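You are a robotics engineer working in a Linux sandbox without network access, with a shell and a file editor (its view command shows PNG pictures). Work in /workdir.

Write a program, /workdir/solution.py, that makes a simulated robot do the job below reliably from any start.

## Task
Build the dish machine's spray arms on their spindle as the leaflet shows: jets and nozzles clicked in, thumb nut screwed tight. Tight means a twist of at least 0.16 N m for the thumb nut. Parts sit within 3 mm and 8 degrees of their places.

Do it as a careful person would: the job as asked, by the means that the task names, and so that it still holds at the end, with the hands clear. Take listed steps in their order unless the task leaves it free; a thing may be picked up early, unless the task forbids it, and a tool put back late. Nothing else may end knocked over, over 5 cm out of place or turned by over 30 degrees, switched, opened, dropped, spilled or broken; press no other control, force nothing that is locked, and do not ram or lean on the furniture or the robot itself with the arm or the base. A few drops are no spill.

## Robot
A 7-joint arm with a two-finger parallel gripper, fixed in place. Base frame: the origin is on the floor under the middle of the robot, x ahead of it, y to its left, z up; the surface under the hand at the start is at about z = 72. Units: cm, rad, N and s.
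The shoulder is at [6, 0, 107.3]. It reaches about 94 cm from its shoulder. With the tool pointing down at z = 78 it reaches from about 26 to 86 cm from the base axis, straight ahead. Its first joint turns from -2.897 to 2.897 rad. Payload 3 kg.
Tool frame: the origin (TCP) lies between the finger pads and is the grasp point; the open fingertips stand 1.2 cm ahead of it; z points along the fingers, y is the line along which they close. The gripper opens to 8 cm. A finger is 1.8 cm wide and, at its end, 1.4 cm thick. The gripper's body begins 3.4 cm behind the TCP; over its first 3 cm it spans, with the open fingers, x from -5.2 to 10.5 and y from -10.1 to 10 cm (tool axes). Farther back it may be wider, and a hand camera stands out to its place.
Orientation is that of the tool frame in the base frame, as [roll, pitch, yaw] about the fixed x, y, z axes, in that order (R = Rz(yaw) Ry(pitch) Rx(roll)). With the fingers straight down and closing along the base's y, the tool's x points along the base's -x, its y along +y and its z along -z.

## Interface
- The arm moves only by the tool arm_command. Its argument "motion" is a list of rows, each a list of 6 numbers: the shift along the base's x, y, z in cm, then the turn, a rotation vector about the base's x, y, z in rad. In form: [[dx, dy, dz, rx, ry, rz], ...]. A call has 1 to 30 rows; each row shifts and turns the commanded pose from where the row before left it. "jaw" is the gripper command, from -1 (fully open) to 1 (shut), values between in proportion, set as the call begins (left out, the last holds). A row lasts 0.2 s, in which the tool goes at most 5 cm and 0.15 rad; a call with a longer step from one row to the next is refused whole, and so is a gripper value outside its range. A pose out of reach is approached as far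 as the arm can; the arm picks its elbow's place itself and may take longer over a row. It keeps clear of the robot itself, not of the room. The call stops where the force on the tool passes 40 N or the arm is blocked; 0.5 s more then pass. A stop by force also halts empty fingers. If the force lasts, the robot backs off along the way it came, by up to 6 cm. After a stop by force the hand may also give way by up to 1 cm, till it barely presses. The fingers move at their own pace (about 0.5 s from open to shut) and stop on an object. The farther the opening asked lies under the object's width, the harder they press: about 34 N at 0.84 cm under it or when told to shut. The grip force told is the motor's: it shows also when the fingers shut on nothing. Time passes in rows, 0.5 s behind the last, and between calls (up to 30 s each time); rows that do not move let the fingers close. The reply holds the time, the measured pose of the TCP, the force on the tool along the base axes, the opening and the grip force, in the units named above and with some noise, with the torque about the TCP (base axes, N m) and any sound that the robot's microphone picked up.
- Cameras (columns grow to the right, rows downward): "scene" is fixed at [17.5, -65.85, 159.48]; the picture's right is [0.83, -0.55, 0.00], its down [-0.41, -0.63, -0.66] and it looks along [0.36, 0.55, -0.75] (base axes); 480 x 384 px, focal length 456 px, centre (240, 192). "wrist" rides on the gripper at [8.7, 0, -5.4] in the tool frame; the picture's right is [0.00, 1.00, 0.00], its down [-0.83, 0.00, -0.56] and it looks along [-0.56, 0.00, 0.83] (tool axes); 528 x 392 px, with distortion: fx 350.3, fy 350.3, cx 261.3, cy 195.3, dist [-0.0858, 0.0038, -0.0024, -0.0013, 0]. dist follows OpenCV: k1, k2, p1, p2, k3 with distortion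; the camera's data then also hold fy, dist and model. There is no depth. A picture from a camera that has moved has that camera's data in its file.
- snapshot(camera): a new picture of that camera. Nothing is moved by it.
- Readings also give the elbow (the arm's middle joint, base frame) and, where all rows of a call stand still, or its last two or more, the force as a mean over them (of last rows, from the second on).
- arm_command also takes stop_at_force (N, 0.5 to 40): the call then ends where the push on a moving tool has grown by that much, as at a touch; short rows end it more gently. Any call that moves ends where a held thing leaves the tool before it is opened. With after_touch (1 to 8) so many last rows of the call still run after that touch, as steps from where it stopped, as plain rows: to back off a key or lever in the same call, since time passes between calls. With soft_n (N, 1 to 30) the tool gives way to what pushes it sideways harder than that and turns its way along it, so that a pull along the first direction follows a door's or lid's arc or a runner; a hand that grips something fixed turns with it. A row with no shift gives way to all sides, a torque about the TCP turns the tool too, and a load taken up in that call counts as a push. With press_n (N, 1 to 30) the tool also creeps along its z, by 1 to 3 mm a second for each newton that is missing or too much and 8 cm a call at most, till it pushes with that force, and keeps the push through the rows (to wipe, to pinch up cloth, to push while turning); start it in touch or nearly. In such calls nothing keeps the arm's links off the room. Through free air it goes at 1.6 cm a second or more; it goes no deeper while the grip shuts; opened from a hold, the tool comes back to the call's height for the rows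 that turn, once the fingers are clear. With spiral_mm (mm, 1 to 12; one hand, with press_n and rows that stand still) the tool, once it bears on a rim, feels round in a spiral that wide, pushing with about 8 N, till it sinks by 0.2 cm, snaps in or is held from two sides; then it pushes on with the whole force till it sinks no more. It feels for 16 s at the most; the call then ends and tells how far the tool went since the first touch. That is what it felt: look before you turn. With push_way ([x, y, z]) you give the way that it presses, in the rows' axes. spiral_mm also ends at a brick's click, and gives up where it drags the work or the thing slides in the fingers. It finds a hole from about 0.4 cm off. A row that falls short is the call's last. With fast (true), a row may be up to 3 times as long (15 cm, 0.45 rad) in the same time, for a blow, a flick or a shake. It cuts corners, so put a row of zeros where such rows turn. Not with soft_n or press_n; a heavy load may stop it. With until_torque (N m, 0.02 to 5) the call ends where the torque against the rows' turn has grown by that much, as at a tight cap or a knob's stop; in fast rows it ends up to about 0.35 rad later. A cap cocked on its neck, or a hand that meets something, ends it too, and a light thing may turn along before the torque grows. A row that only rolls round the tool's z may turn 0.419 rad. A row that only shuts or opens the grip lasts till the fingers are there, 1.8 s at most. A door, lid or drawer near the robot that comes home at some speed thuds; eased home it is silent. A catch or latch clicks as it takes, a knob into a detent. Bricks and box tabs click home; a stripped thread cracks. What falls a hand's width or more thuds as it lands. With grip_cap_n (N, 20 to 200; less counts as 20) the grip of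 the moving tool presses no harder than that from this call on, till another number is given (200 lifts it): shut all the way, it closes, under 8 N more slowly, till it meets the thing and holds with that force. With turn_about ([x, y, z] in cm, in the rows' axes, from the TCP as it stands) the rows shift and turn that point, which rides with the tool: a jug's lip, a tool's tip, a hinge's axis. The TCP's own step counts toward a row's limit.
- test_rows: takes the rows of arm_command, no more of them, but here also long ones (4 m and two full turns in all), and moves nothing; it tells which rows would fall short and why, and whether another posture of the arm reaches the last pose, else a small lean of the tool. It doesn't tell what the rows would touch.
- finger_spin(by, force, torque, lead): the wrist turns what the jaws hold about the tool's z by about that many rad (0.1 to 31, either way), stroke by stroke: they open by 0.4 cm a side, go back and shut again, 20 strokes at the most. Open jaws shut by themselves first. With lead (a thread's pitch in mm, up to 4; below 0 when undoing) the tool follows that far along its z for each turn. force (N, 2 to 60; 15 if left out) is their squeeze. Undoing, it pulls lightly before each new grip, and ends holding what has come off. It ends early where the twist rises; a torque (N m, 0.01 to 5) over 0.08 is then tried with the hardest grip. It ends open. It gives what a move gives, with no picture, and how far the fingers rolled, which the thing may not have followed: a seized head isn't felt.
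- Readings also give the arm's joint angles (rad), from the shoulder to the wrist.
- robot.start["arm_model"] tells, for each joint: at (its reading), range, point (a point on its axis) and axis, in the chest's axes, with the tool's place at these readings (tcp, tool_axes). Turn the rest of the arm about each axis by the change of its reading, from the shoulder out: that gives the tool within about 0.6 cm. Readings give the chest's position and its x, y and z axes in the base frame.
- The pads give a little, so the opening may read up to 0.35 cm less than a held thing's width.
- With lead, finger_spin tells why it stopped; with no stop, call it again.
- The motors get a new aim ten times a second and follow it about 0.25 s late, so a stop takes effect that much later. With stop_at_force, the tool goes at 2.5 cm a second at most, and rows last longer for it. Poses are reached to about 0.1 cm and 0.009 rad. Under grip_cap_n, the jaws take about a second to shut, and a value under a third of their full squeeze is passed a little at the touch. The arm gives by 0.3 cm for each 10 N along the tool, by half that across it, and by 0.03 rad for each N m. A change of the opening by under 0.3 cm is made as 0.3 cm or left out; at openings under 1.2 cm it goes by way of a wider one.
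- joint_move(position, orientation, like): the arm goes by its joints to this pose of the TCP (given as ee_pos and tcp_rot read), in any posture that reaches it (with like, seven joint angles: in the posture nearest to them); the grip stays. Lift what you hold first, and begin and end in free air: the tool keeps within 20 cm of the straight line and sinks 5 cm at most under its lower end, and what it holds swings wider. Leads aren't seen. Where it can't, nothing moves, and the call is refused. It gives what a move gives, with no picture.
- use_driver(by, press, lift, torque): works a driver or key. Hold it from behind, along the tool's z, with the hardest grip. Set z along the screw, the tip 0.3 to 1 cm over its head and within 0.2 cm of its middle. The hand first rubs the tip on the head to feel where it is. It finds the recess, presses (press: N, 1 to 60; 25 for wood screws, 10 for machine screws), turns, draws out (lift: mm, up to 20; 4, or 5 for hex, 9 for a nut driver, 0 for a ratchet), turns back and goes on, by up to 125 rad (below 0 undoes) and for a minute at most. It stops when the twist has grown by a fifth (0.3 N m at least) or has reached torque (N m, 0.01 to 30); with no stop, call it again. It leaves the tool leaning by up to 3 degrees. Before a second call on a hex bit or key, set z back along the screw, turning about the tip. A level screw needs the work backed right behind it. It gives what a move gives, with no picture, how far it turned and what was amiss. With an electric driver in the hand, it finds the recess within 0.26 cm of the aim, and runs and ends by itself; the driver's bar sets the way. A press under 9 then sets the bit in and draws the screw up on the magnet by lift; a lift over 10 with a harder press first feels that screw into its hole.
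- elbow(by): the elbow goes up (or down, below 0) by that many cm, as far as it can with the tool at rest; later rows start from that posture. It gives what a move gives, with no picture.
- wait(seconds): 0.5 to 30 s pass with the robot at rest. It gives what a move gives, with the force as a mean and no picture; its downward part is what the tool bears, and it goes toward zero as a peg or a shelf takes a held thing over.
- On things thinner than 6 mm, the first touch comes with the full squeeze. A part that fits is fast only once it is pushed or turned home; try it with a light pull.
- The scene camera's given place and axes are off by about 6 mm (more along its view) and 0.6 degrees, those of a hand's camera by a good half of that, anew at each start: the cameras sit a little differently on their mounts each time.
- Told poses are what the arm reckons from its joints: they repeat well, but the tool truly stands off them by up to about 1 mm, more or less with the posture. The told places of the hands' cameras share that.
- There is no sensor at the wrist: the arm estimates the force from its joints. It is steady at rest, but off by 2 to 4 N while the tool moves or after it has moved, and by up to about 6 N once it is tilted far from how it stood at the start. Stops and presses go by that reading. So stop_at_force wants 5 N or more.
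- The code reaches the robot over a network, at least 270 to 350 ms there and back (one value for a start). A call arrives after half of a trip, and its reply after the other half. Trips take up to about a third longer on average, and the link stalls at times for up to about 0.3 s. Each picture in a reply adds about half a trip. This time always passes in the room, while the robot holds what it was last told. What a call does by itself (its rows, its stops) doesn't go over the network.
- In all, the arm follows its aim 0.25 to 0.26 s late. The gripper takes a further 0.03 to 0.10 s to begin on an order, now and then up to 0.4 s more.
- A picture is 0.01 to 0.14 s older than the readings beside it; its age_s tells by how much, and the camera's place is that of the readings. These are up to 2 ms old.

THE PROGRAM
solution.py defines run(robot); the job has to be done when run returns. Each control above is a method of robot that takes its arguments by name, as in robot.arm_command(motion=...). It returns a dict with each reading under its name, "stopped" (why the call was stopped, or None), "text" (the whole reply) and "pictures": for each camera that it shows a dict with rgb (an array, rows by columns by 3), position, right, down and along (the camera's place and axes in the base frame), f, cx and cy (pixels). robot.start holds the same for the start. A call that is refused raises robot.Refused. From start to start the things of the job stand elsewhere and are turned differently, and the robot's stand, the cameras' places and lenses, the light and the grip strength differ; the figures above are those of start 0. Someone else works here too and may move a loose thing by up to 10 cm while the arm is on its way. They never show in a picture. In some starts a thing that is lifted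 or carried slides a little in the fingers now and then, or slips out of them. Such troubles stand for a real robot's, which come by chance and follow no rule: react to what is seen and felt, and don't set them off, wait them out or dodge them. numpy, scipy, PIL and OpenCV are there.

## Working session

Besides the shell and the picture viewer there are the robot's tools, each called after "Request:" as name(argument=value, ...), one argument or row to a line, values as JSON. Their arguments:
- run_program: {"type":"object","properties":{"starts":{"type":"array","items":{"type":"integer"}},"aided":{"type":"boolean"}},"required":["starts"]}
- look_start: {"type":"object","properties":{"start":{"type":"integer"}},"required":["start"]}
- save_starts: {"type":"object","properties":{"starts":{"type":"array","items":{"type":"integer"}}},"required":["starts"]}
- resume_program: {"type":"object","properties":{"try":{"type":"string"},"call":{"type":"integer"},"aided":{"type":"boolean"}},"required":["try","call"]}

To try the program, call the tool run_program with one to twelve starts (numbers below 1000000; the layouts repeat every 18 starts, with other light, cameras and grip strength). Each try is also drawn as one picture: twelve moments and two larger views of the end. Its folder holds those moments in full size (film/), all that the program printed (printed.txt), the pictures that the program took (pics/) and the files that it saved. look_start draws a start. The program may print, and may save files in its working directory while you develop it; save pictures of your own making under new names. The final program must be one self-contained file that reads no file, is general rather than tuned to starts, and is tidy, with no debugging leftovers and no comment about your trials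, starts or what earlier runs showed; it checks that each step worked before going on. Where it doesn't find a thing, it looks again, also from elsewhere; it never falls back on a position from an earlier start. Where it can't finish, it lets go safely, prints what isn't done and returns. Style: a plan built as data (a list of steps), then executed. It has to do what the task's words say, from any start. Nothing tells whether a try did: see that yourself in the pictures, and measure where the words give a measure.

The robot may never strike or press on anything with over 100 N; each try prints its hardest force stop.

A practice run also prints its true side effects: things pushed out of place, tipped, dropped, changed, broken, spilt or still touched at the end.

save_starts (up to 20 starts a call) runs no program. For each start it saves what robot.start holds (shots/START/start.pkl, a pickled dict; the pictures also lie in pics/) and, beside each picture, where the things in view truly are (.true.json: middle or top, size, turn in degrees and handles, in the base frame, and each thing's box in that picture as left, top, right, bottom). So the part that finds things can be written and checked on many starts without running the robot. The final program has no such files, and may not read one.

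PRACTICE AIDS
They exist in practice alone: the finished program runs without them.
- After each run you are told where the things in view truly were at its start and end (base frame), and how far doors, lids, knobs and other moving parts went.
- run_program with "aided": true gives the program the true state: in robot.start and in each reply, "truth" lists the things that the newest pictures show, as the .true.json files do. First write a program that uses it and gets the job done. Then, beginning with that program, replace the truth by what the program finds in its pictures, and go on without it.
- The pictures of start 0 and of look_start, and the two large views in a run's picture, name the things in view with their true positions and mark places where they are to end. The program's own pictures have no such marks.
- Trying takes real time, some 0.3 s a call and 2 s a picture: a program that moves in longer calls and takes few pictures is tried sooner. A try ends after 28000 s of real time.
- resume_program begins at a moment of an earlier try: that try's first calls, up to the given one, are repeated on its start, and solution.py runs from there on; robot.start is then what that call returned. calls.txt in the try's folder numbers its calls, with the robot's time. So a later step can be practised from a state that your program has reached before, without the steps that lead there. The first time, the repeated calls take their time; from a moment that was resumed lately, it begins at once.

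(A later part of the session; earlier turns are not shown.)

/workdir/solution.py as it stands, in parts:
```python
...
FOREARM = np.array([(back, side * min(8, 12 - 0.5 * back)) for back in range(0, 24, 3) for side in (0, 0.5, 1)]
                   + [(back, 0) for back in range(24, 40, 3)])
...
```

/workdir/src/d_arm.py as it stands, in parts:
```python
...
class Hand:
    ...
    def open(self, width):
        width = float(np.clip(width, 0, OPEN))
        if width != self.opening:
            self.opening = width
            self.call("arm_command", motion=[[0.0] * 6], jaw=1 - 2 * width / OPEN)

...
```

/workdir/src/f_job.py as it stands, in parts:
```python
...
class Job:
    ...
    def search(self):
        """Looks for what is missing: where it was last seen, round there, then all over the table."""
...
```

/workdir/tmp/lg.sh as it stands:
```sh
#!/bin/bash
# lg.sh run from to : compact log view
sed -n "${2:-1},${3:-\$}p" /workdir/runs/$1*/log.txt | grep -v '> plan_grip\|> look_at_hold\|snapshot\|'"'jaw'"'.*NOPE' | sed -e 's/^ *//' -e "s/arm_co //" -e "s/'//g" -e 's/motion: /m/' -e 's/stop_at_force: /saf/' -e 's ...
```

Request:
run_program(
  starts=[214,200,201],
  aided=true,
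)

```text
start 214: the program ran to its end; ended at 1475 s after 652 calls; force stops 0; side effects: none; picture: runs/039_start214/film.png
truly, at the start (base frame, cm): arm bearing middle [69.6, -9.7, 72.8], turned -160.0 degrees; wash arm middle [82.2, 13.0, 73.2], turned 78.0 degrees; arm spacer middle [65.9, -4.9, 73.1], turned 101.0 degrees; rinse arm middle [81.2, -45.2, 73.0], turned -117.0 degrees; thrust washer middle [68.6, -49.1, 74.8], turned -89.0 degrees; red jet middle [61.9, -11.0, 73.0], turned -22.0 degrees; blue jet middle [84.8, -14.2, 73.0], turned -123.0 degrees; blue jet middle [73.5, 25.3, 73.0], turned -167.0 degrees; red jet middle [77.9, -8.6, 73.0], turned -96.0 degrees; rinse nozzle middle [55.8, -34.9, 72.7], turned -74.0 degrees; rinse nozzle middle [85.5, -21.3, 72.7], turned 54.0 degrees; rinse nozzle middle [81.6, -25.0, 72.7], turned 134.0 degrees; rinse nozzle middle [73.6, -20.0, 73.3], turned 34.0 degrees; thumb nut middle [75.3, -30.6, 72.8], turned -3.0 degrees
truly, at the end (base frame, cm): wash arm middle [71.6, -16.0, 77.7], turned -92.0 degrees; arm spacer middle [71.5, -16.0, 80.0], turned 156.0 degrees; rinse arm middle [71.5, -16.0, 82.1], turned -2.0 degrees; thrust washer middle [71.6, -16.0, 83.3], turned 24.0 degrees; red jet middle [71.9, -3.5, 78.6], turned 152.0 degrees; blue jet middle [71.4, -22.5, 78.6], turned -153.0 degrees; blue jet middle [71.8, -9.5, 78.6], turned 177.0 degrees; red jet middle [71.2, -28.5, 78.6], turned -111.0 degrees; rinse nozzle middle [66.0, -15.8, 82.9], turned -87.0 degrees; rinse nozzle middle [60.5, -15.6, 82.9], turned -154.0 degrees; rinse nozzle middle [77.0, -16.3, 82.9], turned -76.0 degrees; rinse nozzle middle [82.4, -16.5, 82.9], turned -43.0 degrees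; thumb nut middle [71.5, -16.0, 84.4], turned 58.0 degrees; nozzle rack middle [65.7, -45.1, 73.3], turned -89.0 degrees; jet rack middle [67.5, 10.0, 73.2], turned -90.0 degrees; spray arm leaflet middle [102.3, -17.3, 85.3], turned -90.0 degrees
The spray arms are built.

start 200: the program ran to its end; ended at 1429 s after 640 calls; force stops 0; side effects: none; picture: runs/039_start200/film.png
truly, at the start (base frame, cm): arm bearing middle [52.6, 28.2, 72.5], turned -112.0 degrees; wash arm middle [73.4, 14.0, 73.2], turned -89.0 degrees; arm spacer middle [81.5, -1.1, 73.1], turned -102.0 degrees; rinse arm middle [73.4, -36.4, 73.0], turned -92.0 degrees; thrust washer middle [64.7, -43.4, 74.8], turned -67.0 degrees; red jet middle [53.8, -4.2, 73.0], turned -108.0 degrees; blue jet middle [81.1, 19.5, 73.0], turned 87.0 degrees; blue jet middle [63.8, -0.9, 73.0], turned 46.0 degrees; red jet middle [62.5, -22.0, 73.0], turned 46.0 degrees; rinse nozzle middle [57.7, -23.9, 72.7], turned 162.0 degrees; rinse nozzle middle [80.1, -37.3, 72.7], turned -16.0 degrees; rinse nozzle middle [68.4, -17.5, 72.7], turned 12.0 degrees; rinse nozzle middle [74.6, -17.4, 72.7], turned 166.0 degrees; thumb nut middle [74.7, -12.6, 72.8], turned 170.0 degrees; jet rack middle [62.5, 15.0, 73.2], turned -90.0 degrees
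truly, at the end (base frame, cm): wash arm middle [66.6, -11.0, 77.7], turned -90.0 degrees; arm spacer middle [66.5, -11.1, 80.0], turned -59.0 degrees; rinse arm middle [66.5, -11.1, 82.1], turned 0.0 degrees; thrust washer middle [66.5, -11.0, 83.3], turned 14.0 degrees; red jet middle [66.5, -23.5, 78.6], turned -31.0 degrees; blue jet middle [66.5, -17.5, 78.6], turned 179.0 degrees; blue jet middle [66.6, -4.5, 78.6], turned 178.0 degrees; red jet middle [66.7, 1.5, 78.6], turned 125.0 degrees; rinse nozzle middle [72.0, -11.1, 82.9], turned -103.0 degrees; rinse nozzle middle [61.0, -11.0, 82.9], turned -83.0 degrees; rinse nozzle middle [77.5, -11.2, 82.9], turned -120.0 degrees; rinse nozzle middle [55.5, -11.0, 82.9], turned 142.0 degrees; thumb nut middle [66.5, -11.0, 84.4], turned 171.0 degrees; nozzle rack middle [60.6, -40.8, 73.3], turned -67.0 degrees; jet rack middle [62.5, 15.0, 73.2], turned -90.0 degrees; spray arm leaflet middle [95.5, -3.9, 85.3], turned -93.0 degrees
The spray arms are built.

start 201: the program ran to its end; ended at 1506 s after 670 calls; force stops 0; side effects: none; picture: runs/039_start201/film.png
truly, at the start (base frame, cm): arm bearing middle [58.3, 24.9, 72.5], turned 139.0 degrees; wash arm middle [72.2, 2.8, 73.2], turned 88.0 degrees; arm spacer middle [57.7, -23.8, 73.1], turned 74.0 degrees; rinse arm middle [65.5, -43.4, 73.0], turned -90.0 degrees; thrust washer middle [51.5, -42.6, 74.8], turned -56.0 degrees; red jet middle [46.2, 8.8, 73.0], turned -165.0 degrees; blue jet middle [42.8, -21.7, 73.0], turned 88.0 degrees; blue jet middle [70.9, -20.8, 73.0], turned 168.0 degrees; red jet middle [47.1, -13.1, 73.0], turned -71.0 degrees; rinse nozzle middle [63.7, -10.6, 72.7], turned 61.0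 degrees; rinse nozzle middle [73.2, -50.0, 72.7], turned 151.0 degrees; rinse nozzle middle [52.7, -24.4, 72.7], turned 61.0 degrees; rinse nozzle middle [51.2, -57.6, 72.7], turned 144.0 degrees; thumb nut middle [65.6, -21.9, 72.8], turned -12.0 degrees; nozzle rack middle [46.9, -40.8, 73.3], turned -56.0 degrees
truly, at the end (base frame, cm): wash arm middle [61.5, -16.0, 77.7], turned 89.0 degrees; arm spacer middle [61.5, -16.0, 80.0], turned 142.0 degrees; rinse arm middle [61.5, -16.0, 82.1], turned -2.0 degrees; thrust washer middle [61.6, -16.0, 83.3], turned 40.0 degrees; red jet middle [61.2, -28.5, 78.6], turned -31.0 degrees; blue jet middle [61.3, -22.5, 78.6], turned 151.0 degrees; blue jet middle [61.6, -9.5, 78.6], turned 150.0 degrees; red jet middle [61.7, -3.5, 78.6], turned 176.0 degrees; rinse nozzle middle [72.5, -16.4, 82.9], turned -46.0 degrees; rinse nozzle middle [50.4, -15.5, 82.9], turned 142.0 degrees; rinse nozzle middle [56.0, -15.7, 83.0], turned -87.0 degrees; rinse nozzle middle [66.9, -16.2, 82.9], turned -92.0 degrees; thumb nut middle [61.5, -16.0, 84.4], turned -140.0 degrees; nozzle rack middle [46.9, -40.8, 73.3], turned -56.0 degrees; spray arm leaflet middle [90.9, -28.7, 85.3], turned -90.0 degrees; jet rack middle [57.5, 10.0, 73.2], turned -90.0 degrees
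The spray arms are built.
```

```bash
cd /workdir
python tmp/dg.py 039; grep -h "hardest press" runs/039*/log.txt | head -3; head -c 300 solution.py; grep -c "dev tail" solution.py
```

```text
039_start200  b! r! r! b! n! n! n! nP! nnN | lays 6 turns 1 | 
039_start201  b! r! r! b! n! nP! nP! n! nnN | lays 7 turns 1 | 
039_start214  b! r! r! b! n! n! n! n! nnN | lays 8 turns 1 | 
"""Builds the dish machine's spray arms on their spindle, as the leaflet shows.

Lengths are in cm and angles in rad. A pose is a 4 x 4 matrix; a part's own z is
the axis that points up once it is fitted.
"""
import contextlib
import copy
import itertools
import math
from dataclasses import dataclas1
```

Request:
run_program(
  starts=[205,206,211,212],
  aided=true,
)

```text
start 205: the program ran to its end; ended at 1429 s after 629 calls; force stops 0; side effects: none; picture: runs/040_start205/film.png
truly, at the start (base frame, cm): arm bearing middle [73.6, -39.5, 72.5], turned -56.0 degrees; wash arm middle [65.3, -36.8, 73.2], turned -135.0 degrees; arm spacer middle [39.9, -44.4, 73.1], turned -114.0 degrees; rinse arm middle [29.5, -74.6, 73.0], turned -137.0 degrees; thrust washer middle [20.6, -72.0, 74.8], turned -137.0 degrees; red jet middle [50.2, -53.7, 73.0], turned 90.0 degrees; blue jet middle [37.6, -36.3, 73.0], turned 66.0 degrees; blue jet middle [32.7, -38.7, 73.0], turned -130.0 degrees; red jet middle [56.6, -18.1, 73.0], turned -69.0 degrees; rinse nozzle middle [21.7, -48.9, 72.7], turned 32.0 degrees; rinse nozzle middle [32.3, -51.7, 72.7], turned 39.0 degrees; rinse nozzle middle [15.7, -54.7, 72.7], turned 142.0 degrees; rinse nozzle middle [8.4, -62.3, 72.7], turned 47.0 degrees; thumb nut middle [35.1, -59.6, 72.8], turned -121.0 degrees; jet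 rack middle [58.3, -30.1, 73.2], turned -135.0 degrees
truly, at the end (base frame, cm): wash arm middle [42.7, -51.3, 77.7], turned -45.0 degrees; arm spacer middle [42.7, -51.3, 80.0], turned -57.0 degrees; rinse arm middle [42.8, -51.3, 82.1], turned 47.0 degrees; thrust washer middle [42.8, -51.2, 83.3], turned -55.0 degrees; red jet middle [51.5, -60.2, 78.6], turned -155.0 degrees; blue jet middle [47.3, -55.9, 78.6], turned -100.0 degrees; blue jet middle [38.2, -46.7, 78.6], turned -144.0 degrees; red jet middle [33.9, -42.4, 78.6], turned 134.0 degrees; rinse nozzle middle [39.1, -55.3, 82.9], turned 139.0 degrees; rinse nozzle middle [50.4, -43.3, 82.9], turned 125.0 degrees; rinse nozzle middle [35.3, -59.3, 82.9], turned -133.0 degrees; rinse nozzle middle [46.6, -47.3, 82.9], turned 145.0 degrees; thumb nut middle [42.8, -51.3, 84.4], turned -105.0 degrees; jet rack middle [58.3, -30.1, 73.2], turned -135.0 degrees; spray arm leaflet middle [65.5, -67.2, 85.3], turned -136.0 degrees; nozzle rack middle [21.6, -67.2, 73.3], turned -137.0 degrees
Hitch: the fingers did not close on the wash arm as they should
The spray arms are built.

start 206: the program ran to its end; ended at 1327 s after 587 calls; force stops 0; side effects: none; picture: runs/040_start206/film.png
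truly, at the start (base frame, cm): arm bearing middle [49.8, 19.1, 72.5], turned 116.0 degrees; wash arm middle [62.7, 5.8, 73.2], turned -170.0 degrees; arm spacer middle [71.7, 15.9, 73.1], turned -65.0 degrees; rinse arm middle [44.5, -27.8, 73.0], turned 64.0 degrees; thrust washer middle [65.3, -31.0, 74.8], turned -90.0 degrees; red jet middle [51.4, 36.7, 73.0], turned 42.0 degrees; blue jet middle [64.4, 38.8, 73.0], turned 125.0 degrees; blue jet middle [76.4, 20.6, 73.0], turned 175.0 degrees; red jet middle [54.1, -2.5, 73.0], turned 149.0 degrees; rinse nozzle middle [54.8, -7.7, 72.7], turned -125.0 degrees; rinse nozzle middle [70.7, -14.3, 72.7], turned 0.0 degrees; rinse nozzle middle [78.0, -21.4, 72.7], turned -86.0 degrees; rinse nozzle middle [72.7, -33.6, 72.7], turned 71.0 degrees; thumb nut middle [68.4, -39.9, 72.8], turned -30.0 degrees; nozzle rack middle [62.5, -27.0, 73.3], turned -90.0 degrees
truly, at the end (base frame, cm): wash arm middle [66.5, -1.0, 77.7], turned 90.0 degrees; arm spacer middle [66.4, -1.0, 80.0], turned -120.0 degrees; rinse arm middle [66.4, -1.0, 82.1], turned 179.0 degrees; thrust washer middle [66.5, -1.0, 83.3], turned -103.0 degrees; red jet middle [66.4, -13.5, 78.6], turned -125.0 degrees; blue jet middle [66.5, 5.5, 78.6], turned 170.0 degrees; blue jet middle [66.4, -7.5, 78.6], turned -174.0 degrees; red jet middle [66.5, 11.5, 78.6], turned 155.0 degrees; rinse nozzle middle [55.5, -0.8, 82.9], turned -159.0 degrees; rinse nozzle middle [77.4, -1.2, 82.9], turned 54.0 degrees; rinse nozzle middle [71.9, -1.1, 82.9], turned 77.0 degrees; rinse nozzle middle [61.0, -0.9, 82.9], turned 90.0 degrees; thumb nut middle [66.5, -1.0, 84.4], turned 7.0 degrees; spray arm leaflet middle [91.4, -9.9, 85.3], turned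 -87.0 degrees; nozzle rack middle [62.5, -27.0, 73.3], turned -90.0 degrees; jet rack middle [62.5, 25.0, 73.2], turned -90.0 degrees
Hitch: the fingers did not close on the red jet as they should
The spray arms are built.

start 211: the program ran to its end; ended at 1156 s after 557 calls; force stops 0; side effects: none; picture: runs/040_start211/film.png
truly, at the start (base frame, cm): arm bearing middle [40.3, 43.0, 72.5], turned 28.0 degrees; wash arm middle [36.9, 78.5, 73.2], turned 120.0 degrees; arm spacer middle [56.2, 43.8, 73.1], turned -166.0 degrees; rinse arm middle [72.2, 43.6, 73.0], turned 131.0 degrees; thrust washer middle [71.6, 27.8, 74.8], turned -45.0 degrees; red jet middle [24.8, 57.3, 73.0], turned -64.0 degrees; blue jet middle [11.7, 59.3, 73.0], turned -167.0 degrees; blue jet middle [50.6, 31.6, 73.0], turned 7.0 degrees; red jet middle [53.7, 60.2, 73.0], turned 15.0 degrees; rinse nozzle middle [57.2, 54.7, 72.7], turned -120.0 degrees; rinse nozzle middle [43.8, 36.2, 72.7], turned 54.0 degrees; rinse nozzle middle [50.6, 38.9, 72.7], turned -132.0 degrees; rinse nozzle middle [60.5, 24.1, 72.7], turned 156.0 degrees; thumb nut middle [60.8, 58.0, 72.8], turned 17.0 degrees
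truly, at the end (base frame, cm): wash arm middle [51.3, 49.9, 77.7], turned -165.0 degrees; arm spacer middle [56.2, 43.8, 73.1], turned -166.0 degrees; rinse arm middle [72.8, 43.8, 73.0], turned 103.0 degrees; thrust washer middle [71.6, 27.8, 74.8], turned -45.0 degrees; red jet middle [40.4, 46.6, 79.4], turned -75.0 degrees; blue jet middle [11.7, 59.3, 73.0], turned -167.0 degrees; blue jet middle [45.1, 48.1, 78.6], turned -75.0 degrees; red jet middle [63.4, 53.2, 78.6], turned -106.0 degrees; rinse nozzle middle [50.7, 23.5, 72.8], turned 134.0 degrees; rinse nozzle middle [43.8, 36.2, 72.7], turned 54.0 degrees; rinse nozzle middle [57.1, 4.2, 72.8], turned 90.0 degrees; rinse nozzle middle [57.0, 15.1, 72.8], turned 120.0 degrees; thumb nut middle [67.9, 7.2, 72.8], turned 152.0 degrees; nozzle rack middle [66.8, 28.6, 73.3], turned -45.0 degrees; spray arm leaflet middle [66.8, 75.3, 85.3], turned -45.0 degrees
Hitch: the arm did not get through: stopped in row 4: the held thing left the tool; the commanded pose is now 
Hitch: the arm did not get through: stopped in row 12: the held thing left the tool; the commanded pose is now
Hitch: the red jet did not click in
Hitch: the red jet did not click in
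Hitch: the red jet did not click in
Hitch: the red jet did not click in
Hitch: the red jet has fallen out of its socket
Hitch: not found: red jet
Not done: second red jet in an outer socket; second blue jet in an inner socket; spacer on the spindle; rinse arm on the spindle; first nozzle in the rinse arm; second nozzle in the rinse arm; third n

start 212: the program ran to its end; ended at 1552 s after 742 calls; force stops 0; side effects: none; picture: runs/040_start212/film.png
truly, at the start (base frame, cm): arm bearing middle [48.5, 14.0, 72.5], turned 1.0 degrees; wash arm middle [72.7, 19.4, 73.2], turned -84.0 degrees; arm spacer middle [55.3, 2.8, 73.1], turned 157.0 degrees; rinse arm middle [64.6, -28.9, 73.0], turned -84.0 degrees; thrust washer middle [52.9, -37.1, 74.8], turned -91.0 degrees; red jet middle [43.3, 11.0, 73.0], turned -171.0 degrees; blue jet middle [65.0, 4.5, 73.0], turned -69.0 degrees; blue jet middle [45.7, 26.1, 73.0], turned -24.0 degrees; red jet middle [51.5, -10.7, 73.0], turned 162.0 degrees; rinse nozzle middle [77.1, -20.2, 72.7], turned -142.0 degrees; rinse nozzle middle [73.2, -19.9, 72.7], turned 42.0 degrees; rinse nozzle middle [58.9, -46.4, 72.7], turned -164.0 degrees; rinse nozzle middle [49.7, -16.3, 72.7], turned 136.0 degrees; thumb nut middle [71.9, -4.0, 72.8], turned -162.0 degrees; nozzle rack middle [50.1, -33.1, 73.3], turned -91.0 degrees
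truly, at the end (base frame, cm): wash arm middle [61.4, -6.0, 77.7], turned -92.0 degrees; arm spacer middle [61.4, -6.0, 80.0], turned -155.0 degrees; rinse arm middle [61.4, -6.0, 82.1], turned 0.0 degrees; thrust washer middle [61.5, -6.0, 83.3], turned -6.0 degrees; red jet middle [61.1, -18.5, 78.6], turned -31.0 degrees; blue jet middle [61.3, -12.5, 78.6], turned -14.0 degrees; blue jet middle [61.6, 0.5, 78.6], turned 179.0 degrees; red jet middle [61.8, 6.5, 78.6], turned 142.0 degrees; rinse nozzle middle [50.4, -6.0, 82.9], turned 167.0 degrees; rinse nozzle middle [66.9, -6.0, 82.9], turned -85.0 degrees; rinse nozzle middle [56.0, -6.0, 83.0], turned 102.0 degrees; rinse nozzle middle [72.4, -6.0, 83.0], turned -44.0 degrees; thumb nut middle [61.5, -6.0, 84.4], turned 172.0 degrees; nozzle rack middle [50.1, -33.1, 73.3], turned -91.0 degrees; spray arm leaflet middle [90.6, -13.9, 85.3], turned -91.0 degrees; jet rack middle [57.5, 20.0, 73.2], turned -90.0 degrees
Hitch: the nozzle did not click in
The spray arms are built.
```

```bash
cd /workdir
python tmp/dg.py 040; grep -n "Hitch:\|=====" runs/040_start211/log.txt | cut -c1-150
```

```text
040_start205  b! r! r! b! n! n! n! n! nnN | lays 5 turns 3 | 
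040_start206  b! r! r r! b! n! n! n! n! nnN | lays 4 turns 1 | 
040_start211  b! r! rPPPPP r r r | lays 6 turns 0 | #45 stopped in row 4: the held thing left the tool; the commanded pose is ; #64 heard: thud; #64 stopped in row 12: the held thing left the tool; the commanded pose is
040_start212  b! r! r! b! nPPS! nPS! n! nP! nnN | lays 6 turns 2 | 
1:===== step 0 find the parts after call 0 cpu=0
33:===== step 1 measure the spindle after call 12 cpu=46
40:===== step 2 clear the space round the spindle after call 16 cpu=47
98:Hitch: the arm did not get through: stopped in row 4: the held thing left the tool; the commanded pose is now the measured one
100:===== step 2 clear the space round the spindle after call 46 cpu=68
136:Hitch: the arm did not get through: stopped in row 12: the held thing left the tool; the commanded pose is now the measured one
138:===== step 2 clear the space round the spindle after call 65 cpu=78
245:===== step 3 bearing on the spindle after call 129 cpu=108
280:===== step 4 wash arm on the spindle after call 148 cpu=112
317:===== step 5 first blue jet in an inner socket after call 169 cpu=116
386:===== step 6 first red jet in an outer socket after call 208 cpu=120
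462:===== step 7 second red jet in an outer socket after call 254 cpu=125
584:Hitch: the red jet did not click in
586:===== step 7 second red jet in an outer socket after call 331 cpu=132
631:Hitch: the red jet did not click in
633:===== step 7 second red jet in an outer socket after call 356 cpu=134
679:Hitch: the red jet did not click in
681:===== step 7 second red jet in an outer socket after call 382 cpu=137
726:Hitch: the red jet did not click in
728:===== step 7 second red jet in an outer socket after call 407 cpu=141
780:Hitch: the red jet has fallen out of its socket
782:===== step 7 second red jet in an outer socket after call 437 cpu=144
840:Hitch: not found: red jet
841:===== step 7 second red jet in an outer socket after call 477 cpu=151
901:Hitch: not found: red jet
902:===== step 7 second red jet in an outer socket after call 519 cpu=158
958:Hitch: not found: red jet
```

```bash
cd /workdir && W=210 bash tmp/lg.sh 040_start211 490 612 | grep -v "jaw" | cut -c1-210
```

```text
#268 {m5} p=[33.9, 45.54, 81.29] F=[0.4, -2.0, -0.2] gap=1.98 
= look_at_hold o=[-1.08 -0. 0.84] pitch=-74.8 y=0.00 red jet@[34.48 45.71 80.35] tilt=5 s=0.74 | err=[-0.02 0.01 0.05] ttilt=4 tyaw=-166.0 (0.2s)
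= follow_arms wash arm s=0.66 yaw=-165.8 | err=[ 0.01 0.07 -0.02] ttilt=0 tyaw=-166.0 (0.1s)
= over_socket [38.42 46.64 80.44] head=-166 pitch=-79 ERR rel=0 (1.5s)
#270 {m5} p=[37.44, 46.34, 81.67] F=[0.0, -2.4, 1.0] gap=1.98 
#271 {m3} p=[37.43, 46.48, 81.39] F=[0.6, -2.0, 1.2] gap=1.98 
#272 {m3} p=[37.42, 46.34, 81.08] F=[0.4, -2.3, 0.8] gap=1.98 
#273 {m22, safnp.int64(6)} p=[37.37, 46.44, 79.95] F=[0.4, -2.7, 2.1] gap=1.98 stopped in row 16 
TRUTH slide_in feel 6 t0 a3 y-166 r13.78 tan-0.14 in0.05 F1 
#275 {m2} p=[37.39, 46.36, 79.91] F=[-0.6, -2.8, 6.4] gap=1.98 
#276 {m11} p=[38.28, 46.55, 79.93] F=[-2.0, -1.0, 5.4] gap=1.98 
#277 {m1} p=[38.37, 46.53, 79.91] F=[-1.2, -0.9, 5.8] gap=1.98 
#278 {m1} p=[38.38, 46.53, 79.91] F=[-1.6, -1.1, 5.9] gap=1.98 
#279 {m1} p=[38.45, 46.66, 79.86] F=[-1.6, -1.5, 5.6] gap=1.98 
#280 {m14, safnp.int64(7)} p=[38.55, 46.68, 79.86] F=[1.2, -1.6, 4.1] gap=1.98 stopped in row 6 
TRUTH slide_in feel 7 t16 a3 y-166 r12.76 tan-0.09 in0.11 F3 
= slide_in depth=0.18 z 16 11 8 8 2 (0.1s)
= look_at_hold o=[-1.16 -0. 0.56] pitch=-91.7 y=0.00 red jet@[38.84 46.76 78.88] tilt=17 s=0.65 | err=[-0.06 -0.04 -0.02] ttilt=16 tyaw=-166.0 (0.1s)
= follow_arms wash arm s=0.62 yaw=-166.1 | err=[-0.03 0.05 -0.01] ttilt=3 tyaw=-166.0 (0.1s)
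#283 {m16} p=[37.9, 46.45, 79.71] F=[-1.2, -1.8, 2.1] gap=1.98 
TRUTH righted None t4 a3 y-166 r13.19 tan0.01 in0.08
= right_stem None (0.0s)
#285 {m2} p=[37.88, 46.51, 79.65] F=[-3.3, -2.8, 10.3] gap=1.98 
#286 {m2} p=[37.88, 46.55, 79.6] F=[-3.6, -2.5, 17.6] gap=1.98 
#287 {m2} p=[37.91, 46.55, 79.46] F=[-1.7, -2.1, 23.0] gap=1.98 
#288 {m2} p=[37.92, 46.53, 79.35] F=[-1.7, -1.9, 24.1] gap=1.98 
#289 {m2} p=[37.96, 46.52, 79.23] F=[-0.4, -1.9, 25.4] gap=1.98 
#290 {m2} p=[37.95, 46.5, 79.16] F=[-0.3, -1.4, 25.8] gap=1.98 
#291 {m2} p=[37.97, 46.45, 79.11] F=[0.5, -0.8, 25.7] gap=1.98 
#292 {m2} p=[38.01, 46.47, 79.0] F=[-0.5, -1.5, 25.7] gap=1.98 
#293 {m2} p=[38.02, 46.43, 78.95] F=[1.4, -1.5, 25.7] gap=1.98 
#294 {m2} p=[38.02, 46.46, 78.92] F=[0.2, -1.5, 25.2] gap=1.98 [the wrist leant on something, up to 21 N]
TRUTH push_in bear_down 27 t4 a4 y-166 r13.19 tan0.01 in-0.02 F24 10 17 22 23 25 25 25 25 25 24
#296 {m2} p=[38.04, 46.41, 78.95] F=[1.8, -1.2, 16.7] gap=1.98 [the wrist leant on something, up to 20 N]
#297 {m2} p=[38.05, 46.38, 79.02] F=[2.8, -0.8, 7.7] gap=1.98 
TRUTH push_in bear_down 6 t4 a4 y-165 r13.22 tan-0.13 in-0.13 F7 16 7
#299 {m6} p=[37.94, 46.38, 79.64] F=[-0.1, -1.8, 1.5] gap=1.98 
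#301 {m8} p=[37.87, 46.35, 82.39] F=[1.0, -1.8, 0.4] gap=2.87 
#302 {m3} p=[38.19, 46.41, 82.64] F=[0.9, -1.9, 1.8] gap=2.87 
#303 {m4} p=[33.13, 45.32, 83.12] F=[1.5, -2.1, 1.3] gap=2.87 
= follow_arms wash arm s=0.63 yaw=-165.5 | err=[ 0.01 0.01 -0.01] ttilt=0 tyaw=-165.0 (0.1s)
= follow_stem True in=0.68 lean r5 t0 s=0.56 (0.2s)
= clicked_in False in=0.68 lean r5 t0 s=0.56 TRUTH t0 a0 y-165 r13.34 tan-0.05 in0.00 (0.3s)
> press_home red jet@[39.07 46.73 78.89] tilt=5 s=0.56 | err=[ 0.67 0.23 -0.71] ttilt=0 tyaw=-166.0 12.5
#305 {m30} p=[37.34, 46.41, 85.5] F=[2.0, -0.6, -0.8] gap=2.87 
#306 {m13} p=[39.0, 46.79, 85.43] F=[1.6, -1.0, 0.2] gap=2.87 
= follow_arms wash arm s=0.50 yaw=-165.5 | err=[ 0.01 -0.05 -0. ] ttilt=0 tyaw=-165.0 (0.1s)
= follow_stem True in=0.68 lean r4 t1 s=0.56 (0.2s)
= clicked_in False in=0.68 lean r4 t1 s=0.56 TRUTH t0 a0 y-165 r13.34 tan-0.05 in0.00 (0.3s)
#309 {m5} p=[39.09, 46.79, 82.97] F=[0.2, 0.2, -0.1] gap=0.0 
= follow_arms wash arm s=0.52 yaw=-165.3 | err=[ 0. -0.01 -0.01] ttilt=0 tyaw=-165.0 (0.1s)
= follow_stem True in=0.45 lean r5 t1 s=0.56 (0.2s)
= clicked_in False in=0.45 lean r5 t1 s=0.56 TRUTH t0 a0 y-165 r13.34 tan-0.05 in0.00 (0.3s)
#311 {m5} p=[38.98, 46.8, 82.72] F=[0.6, -0.7, -0.2] gap=0.0 
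#312 {m3} p=[38.84, 46.57, 82.55] F=[0.3, -0.9, 0.6] gap=0.0 
#313 {m3} p=[38.96, 46.57, 82.2] F=[0.2, -0.7, 0.9] gap=0.0 
#314 {m29, safnp.int64(6)} p=[38.96, 46.64, 81.56] F=[1.0, -0.7, 1.8] gap=0.0 stopped in row 12 
TRUTH press_home feel 6 t2 a3 y-166 r13.29 tan-0.02 in0.08 F1 
#316 {m2} p=[38.82, 46.64, 81.47] F=[-0.4, -0.9, 6.9] gap=0.0 
#317 {m2} p=[38.82, 46.68, 81.43] F=[-1.6, -1.4, 13.3] gap=0.0 
#318 {m2} p=[38.74, 46.67, 81.39] F=[-3.6, -1.6, 19.1] gap=0.0 
#319 {m2} p=[38.69, 46.69, 81.34] F=[-4.6, -2.2, 25.5] gap=0.0 
#320 {m2} p=[38.7, 46.72, 81.31] F=[-5.7, -2.6, 29.9] gap=0.0 
#321 {m2} p=[38.69, 46.76, 81.3] F=[-5.9, -1.9, 32.0] gap=0.0 
TRUTH press_home bear_down 33 t3 a4 y-167 r13.46 tan0.07 in0.06 F31 6 12 18 25 29 31
#323 {m2} p=[38.7, 46.72, 81.34] F=[-5.3, -2.0, 24.5] gap=0.0 
#324 {m2} p=[38.85, 46.65, 81.41] F=[-2.2, -1.4, 15.4] gap=0.0 
#325 {m2} p=[38.93, 46.65, 81.46] F=[-0.5, -1.8, 11.0] gap=0.0 
#326 {m2} p=[38.92, 46.65, 81.47] F=[-0.2, -1.7, 8.5] gap=0.0 
TRUTH press_home bear_down 6 t0 a4 y-166 r13.29 tan-0.02 in-0.13 F8 24 14 10 8
#328 {m7} p=[38.9, 46.53, 82.85] F=[1.0, 0.1, -1.2] gap=0.0 
#329 {m3} p=[38.87, 46.65, 83.22] F=[1.6, -0.7, -0.4] gap=0.0 
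= follow_arms wash arm s=0.56 yaw=-165.5 | err=[ 0.03 -0.07 0.01] ttilt=0 tyaw=-165.0 (0.9s)
= follow_stem True in=0.45 lean r5 t0 s=0.57 (0.2s)
= clicked_in False in=0.45 lean r5 t0 s=0.57 TRUTH t0 a0 y-165 r13.24 tan-0.03 in0.00 (1.1s)
!! HITCH press_home the red jet did not click in
!! HITCH plug the red jet did not click in
> recover the red jet did not click in
Hitch: the red jet did not click in
#331 {m4} p=[38.88, 46.65, 87.22] F=[0.7, -0.8, 0.0] gap=0.0 
===== step 7 second red jet in an outer socket after call 331 cpu=132
> plug red jet 12.5
= follow_arms wash arm s=0.58 yaw=-165.5 | err=[ 0.03 -0.07 0.01] ttilt=0 tyaw=-165.0 (0.1s)
= follow_stem True in=0.68 lean r5 t0 s=0.57 (0.1s)
= clicked_in False in=0.68 lean r5 t0 s=0.57 TRUTH t0 a0 y-165 r13.24 tan-0.03 in0.00 (0.2s)
> press_home red jet@[39.1 46.66 78.94] tilt=5 s=0.57 | err=[ 0.6 0.16 -0.66] ttilt=0 tyaw=-166.0 12.5
#333 {m5} p=[38.89, 46.61, 85.47] F=[0.7, -0.9, -0.4] gap=0.0 
= follow_arms wash arm s=0.57 yaw=-165.5 | err=[ 0.01 -0.05 -0. ] ttilt=0 tyaw=-165.0 (0.9s)
= follow_stem True in=0.68 lean r4 t0 s=0.57 (0.2s)
= clicked_in False in=0.68 lean r4 t0 s=0.57 TRUTH t0 a0 y-165 r13.24 tan-0.03 in0.00 (1.1s)
#335 {m5} p=[39.02, 46.65, 83.02] F=[1.3, -1.4, 0.3] gap=0.0 
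= follow_arms wash arm s=0.51 yaw=-165.2 | err=[ 0.02 -0.01 -0. ] ttilt=0 tyaw=-165.0 (0.1s)
= follow_stem True in=0.45 lean r5 t0 s=0.57 (0.1s)
= clicked_in False in=0.45 lean r5 t0 s=0.57 TRUTH t0 a0 y-165 r13.24 tan-0.03 in0.00 (0.2s)
#337 {m5} p=[39.02, 46.64, 82.74] F=[1.4, -0.3, 0.1] gap=0.0 
#338 {m4} p=[38.9, 46.56, 82.19] F=[1.6, -0.4, 0.4] gap=0.0 
#339 {m29, safnp.int64(6)} p=[38.93, 46.62, 81.58] F=[0.7, -1.9, 2.0] gap=0.0 stopped in row 11 
TRUTH press_home feel 6 t2 a3 y-166 r13.32 tan0.08 in-0.02 F2 
#341 {m2} p=[38.87, 46.58, 81.5] F=[-0.8, -2.1, 7.4] gap=0.0 
#342 {m2} p=[38.87, 46.61, 81.46] F=[-1.7, -3.1, 13.6] gap=0.0 
#343 {m2} p=[38.81, 46.63, 81.43] F=[-3.6, -3.3, 19.6] gap=0.0 
#344 {m2} p=[38.7, 46.63, 81.33] F=[-6.2, -4.1, 25.9] gap=0.0 
#345 {m2} p=[38.72, 46.66, 81.31] F=[-7.0, -4.6, 30.3] gap=0.0 
```

```bash
cd /workdir && cat > tmp/st1.py <<'EOF'
import re,glob,sys
rows={'j':[],'n':[]}; sc=[]
for L in sorted(glob.glob('/workdir/runs/03[5-9]*/log.txt')+glob.glob('/workdir/runs/04*/log.txt')):
    ls=[l.strip() for l in open(L)]; k=None
    for i,l in enumerate(ls):
        if l.startswith('> set_in'): k='n' if 'nozzle' in l[:20] else 'j'
        if l.startswith('= slide_in'):
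            d=re.search(r'depth=(\S+)',l).group(1)
            tr=[x for x in ls[i-4:i] if x.startswith('TRUTH')]
            before=[x for x in ls[:i] if x.startswith('= look_at_hold')][-1]
            after=[x for x in ls[i:i+4] if x.startswith('= look_at_hold')]
            p0=float(re.search(r'pitch=(\S+)',before).group(1)); p1=float(re.search(r'pitch=(\S+)',after[0]).group(1)) if after else None
            rows[k].append((float(d),re.search(r'in(\S+) ',tr[-1][20:]+' ').group(1) if tr and ' in' in tr[-1] else '?',None if p1 is None else round(p1-p0)))
        if l.startswith('= clicked_in'):
            m=re.search(r's=(\S+) TRUTH.*r(\S+) tan',l)
            if m: sc.append((k,l.split()[2][0],float(m.group(1))))
for k in rows: print(k,' '.join(f'{d}/{t}/{p}' for d,t,p in sorted(rows[k],key=lambda r:r[0])))
for k in 'jn':
    for r in 'TF': print(k,r,' '.join(f'{s:.2f}'[1:] for s in sorted(s for a,b,s in sc if a==k and b==r)))
EOF
python tmp/st1.py; W=200 bash tmp/lg.sh 040_start211 765 790 | cut -c1-170
```

```text
j 0.18/0.11/-17 0.3/0.23/0 0.3/0.60/0 0.3/0.90/-1 0.3/0.90/0 0.31/0.90/0 0.34/0.90/0 0.63/0.90/-1 0.67/0.81/1 0.72/0.82/0 0.78/0.91/0 0.79/0.82/0 0.8/0.82/-2 0.81/0.82/0 0.83/0.83/0 0.85/0.83/0 0.85/0.91/0 0.86/0.82/0 0.86/0.92/0 0.86/0.92/0 0.87/0.82/-1 0.87/0.82/-1 0.87/0.83/0 0.87/0.83/0 0.87/0.72/0 0.87/0.83/0 0.87/0.92/0 0.87/0.83/0 0.87/0.92/0 0.87/0.83/0 0.87/0.92/0 0.87/0.92/0 0.87/0.92/0 0.88/0.83/0 0.88/0.83/0 0.88/0.83/0 0.88/0.92/0 0.88/0.83/0 0.88/0.83/0 0.88/0.83/0 0.89/0.83/0 0.89/0.83/0 0.89/0.74/0 0.89/0.72/0 0.89/0.73/-1 0.89/0.83/0 0.89/0.83/0 0.89/0.92/0 0.89/0.92/0 0.89/0.92/0 0.89/0.72/0 0.89/0.92/0 0.9/0.83/0 0.9/0.72/0 0.9/0.92/0 0.9/0.83/0 0.9/0.92/0 0.9/0.83/0 0.9/0.83/0 0.9/0.92/0 0.9/0.92/0 0.9/0.83/0 0.9/0.83/0 0.91/0.74/0 0.91/0.72/-1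 0.91/0.92/0 0.91/0.83/0 0.92/0.72/0 0.92/0.92/0 0.93/0.72/0 0.99/0.84/0
n 0.17/0.19/-1 0.19/0.19/-1 0.19/0.18/0 0.19/0.19/0 0.2/0.18/0 0.2/0.18/0 0.2/0.18/0 0.2/0.19/0 0.21/0.18/0 0.21/0.31/0 0.21/0.19/0 0.22/0.18/0 0.22/0.18/0 0.22/0.18/-1 0.23/0.18/0 0.23/0.18/0 0.24/0.20/5 0.24/0.19/0 0.24/0.18/0 0.24/0.30/2 0.25/0.13/0 0.25/0.19/0 0.25/0.18/-1 0.25/0.30/-1 0.26/0.21/0 0.26/0.13/1 0.26/0.18/-1 0.26/0.13/2 0.27/0.13/2 0.27/0.13/1 0.27/0.14/0 0.27/0.29/2 0.27/0.13/1 0.28/0.13/4 0.28/0.13/0 0.29/0.18/-1 0.3/0.30/1 0.3/0.18/0 0.3/0.13/2 0.31/0.13/2 0.31/0.30/2 0.31/0.30/-2 0.31/0.30/2 0.31/0.13/2 0.31/0.28/0 0.32/0.22/2 0.32/0.13/2 0.32/0.40/1 0.33/0.12/5 0.33/0.38/0 0.33/0.13/2 0.34/0.29/1 0.34/0.28/-1 0.34/0.13/2 0.35/0.38/0 0.35/0.13/2 0.36/0.39/0 0.36/0.38/0 0.37/0.38/1 0.37/0.38/0 0.37/0.38/-1 0.39/0.50/2 0.39/0.39/1 0.4/0.22/1 0.4/0.12/0 0.4/0.39/0 0.4/0.38/0 0.45/0.49/2
j T .90 .90 .90 .91 .91 .91 .92 .92 .92 .92 .93 .93 .93 .93 .93 .93 .93 .93 .93 .93 .93 .93 .93 .93 .93 .94 .94 .94 .94 .94 .94 .94 .94 .94 .94 .95 .95 .95 .95 .95 .95 .95 .95 .95 .95 .95 .95 .95 .95 .96 .96 .96 .96 .96 .96 .97 .97 .97 .97 .97 .97 .97 .97 .97 .97 .98 .98 .98 .98 .98
j F .56 .56 .56 .57 .57 .57 .57 .57 .58 .58 .58 .59 .59 .59 .59 .59 .59 .60 .60
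n T .87 .87 .87 .88 .88 .89 .89 .90 .90 .90 .90 .90 .90 .90 .91 .91 .91 .92 .92 .92 .92 .92 .92 .92 .92 .92 .93 .93 .93 .93 .93 .93 .93 .93 .93 .93 .94 .94 .94 .94 .94 .94 .94 .94 .94 .94 .94 .95 .95 .95 .95 .95 .95 .95 .96 .96 .96 .96 .96 .96 .96 .97 .97 .97 .97 .97 .97 .97
n F .70 .75 .75 .76 .76 .77 .77 .78 .78 .78 .78 .79 .79 .79 .79 .79 .79 .80 .80 .80 .80 .80 .80 .81 .81 .81 .81 .81 .81 .81 .82 .82 .82 .82 .82 .82 .82 .83 .83 .83 .84 .84 .85 .85 .85
#430 {m3} p=[38.92, 46.56, 83.26] F=[0.5, -0.6, -0.8] gap=0.0 
= follow_arms wash arm s=0.66 yaw=-164.7 | err=[ 0.06 -0.03 -0.02] ttilt=0 tyaw=-165.0 (0.1s)
= follow_stem False in=0.42 lean r4 t0 s=0.43 (0.2s)
#432 {m8} p=[39.57, 46.71, 89.85] F=[0.8, -0.7, -0.6] gap=0.0 
#433 {m1, jaw: np.float64(-1.0)} p=[39.57, 46.71, 89.85] F=[0.8, -0.7, -0.5] gap=7.99 
#435 {m17} p=[39.78, 45.14, 89.75] F=[0.2, 0.4, 0.0] gap=7.99 
= follow_arms wash arm s=0.62 yaw=-164.7 | err=[ 0.06 -0.04 -0.01] ttilt=0 tyaw=-165.0 (0.2s)
= follow_stem False in=0.42 lean r4 t0 s=0.30 (0.3s)
!! HITCH clicked_in the red jet has fallen out of its socket
!! HITCH press_home the red jet has fallen out of its socket
!! HITCH plug the red jet has fallen out of its socket
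> recover the red jet has fallen out of its socket
Hitch: the red jet has fallen out of its socket
#437 {m4} p=[39.7, 45.15, 93.73] F=[1.0, -0.2, 0.2] gap=7.99 
===== step 7 second red jet in an outer socket after call 437 cpu=144
> plug red jet 12.5
> set_in red jet wash arm@[51.36 49.86 77.69] tilt=0 s=0.62 yaw=-164.7 | err=[ 0.06 -0.04 -0.01] ttilt=0 tyaw=-165.0 12.5
#438 {m9} p=[44.01, 33.08, 92.34] F=[1.0, -0.1, 0.2] gap=7.99 
#440 {m8} p=[50.09, 37.28, 92.31] F=[1.0, -1.0, 0.6] gap=7.99 
> _read
= follow_arms wash arm s=0.68 yaw=-164.9 | err=[ 0.08 -0.03 -0.04] ttilt=0 tyaw=-165.0 (0.2s)
```

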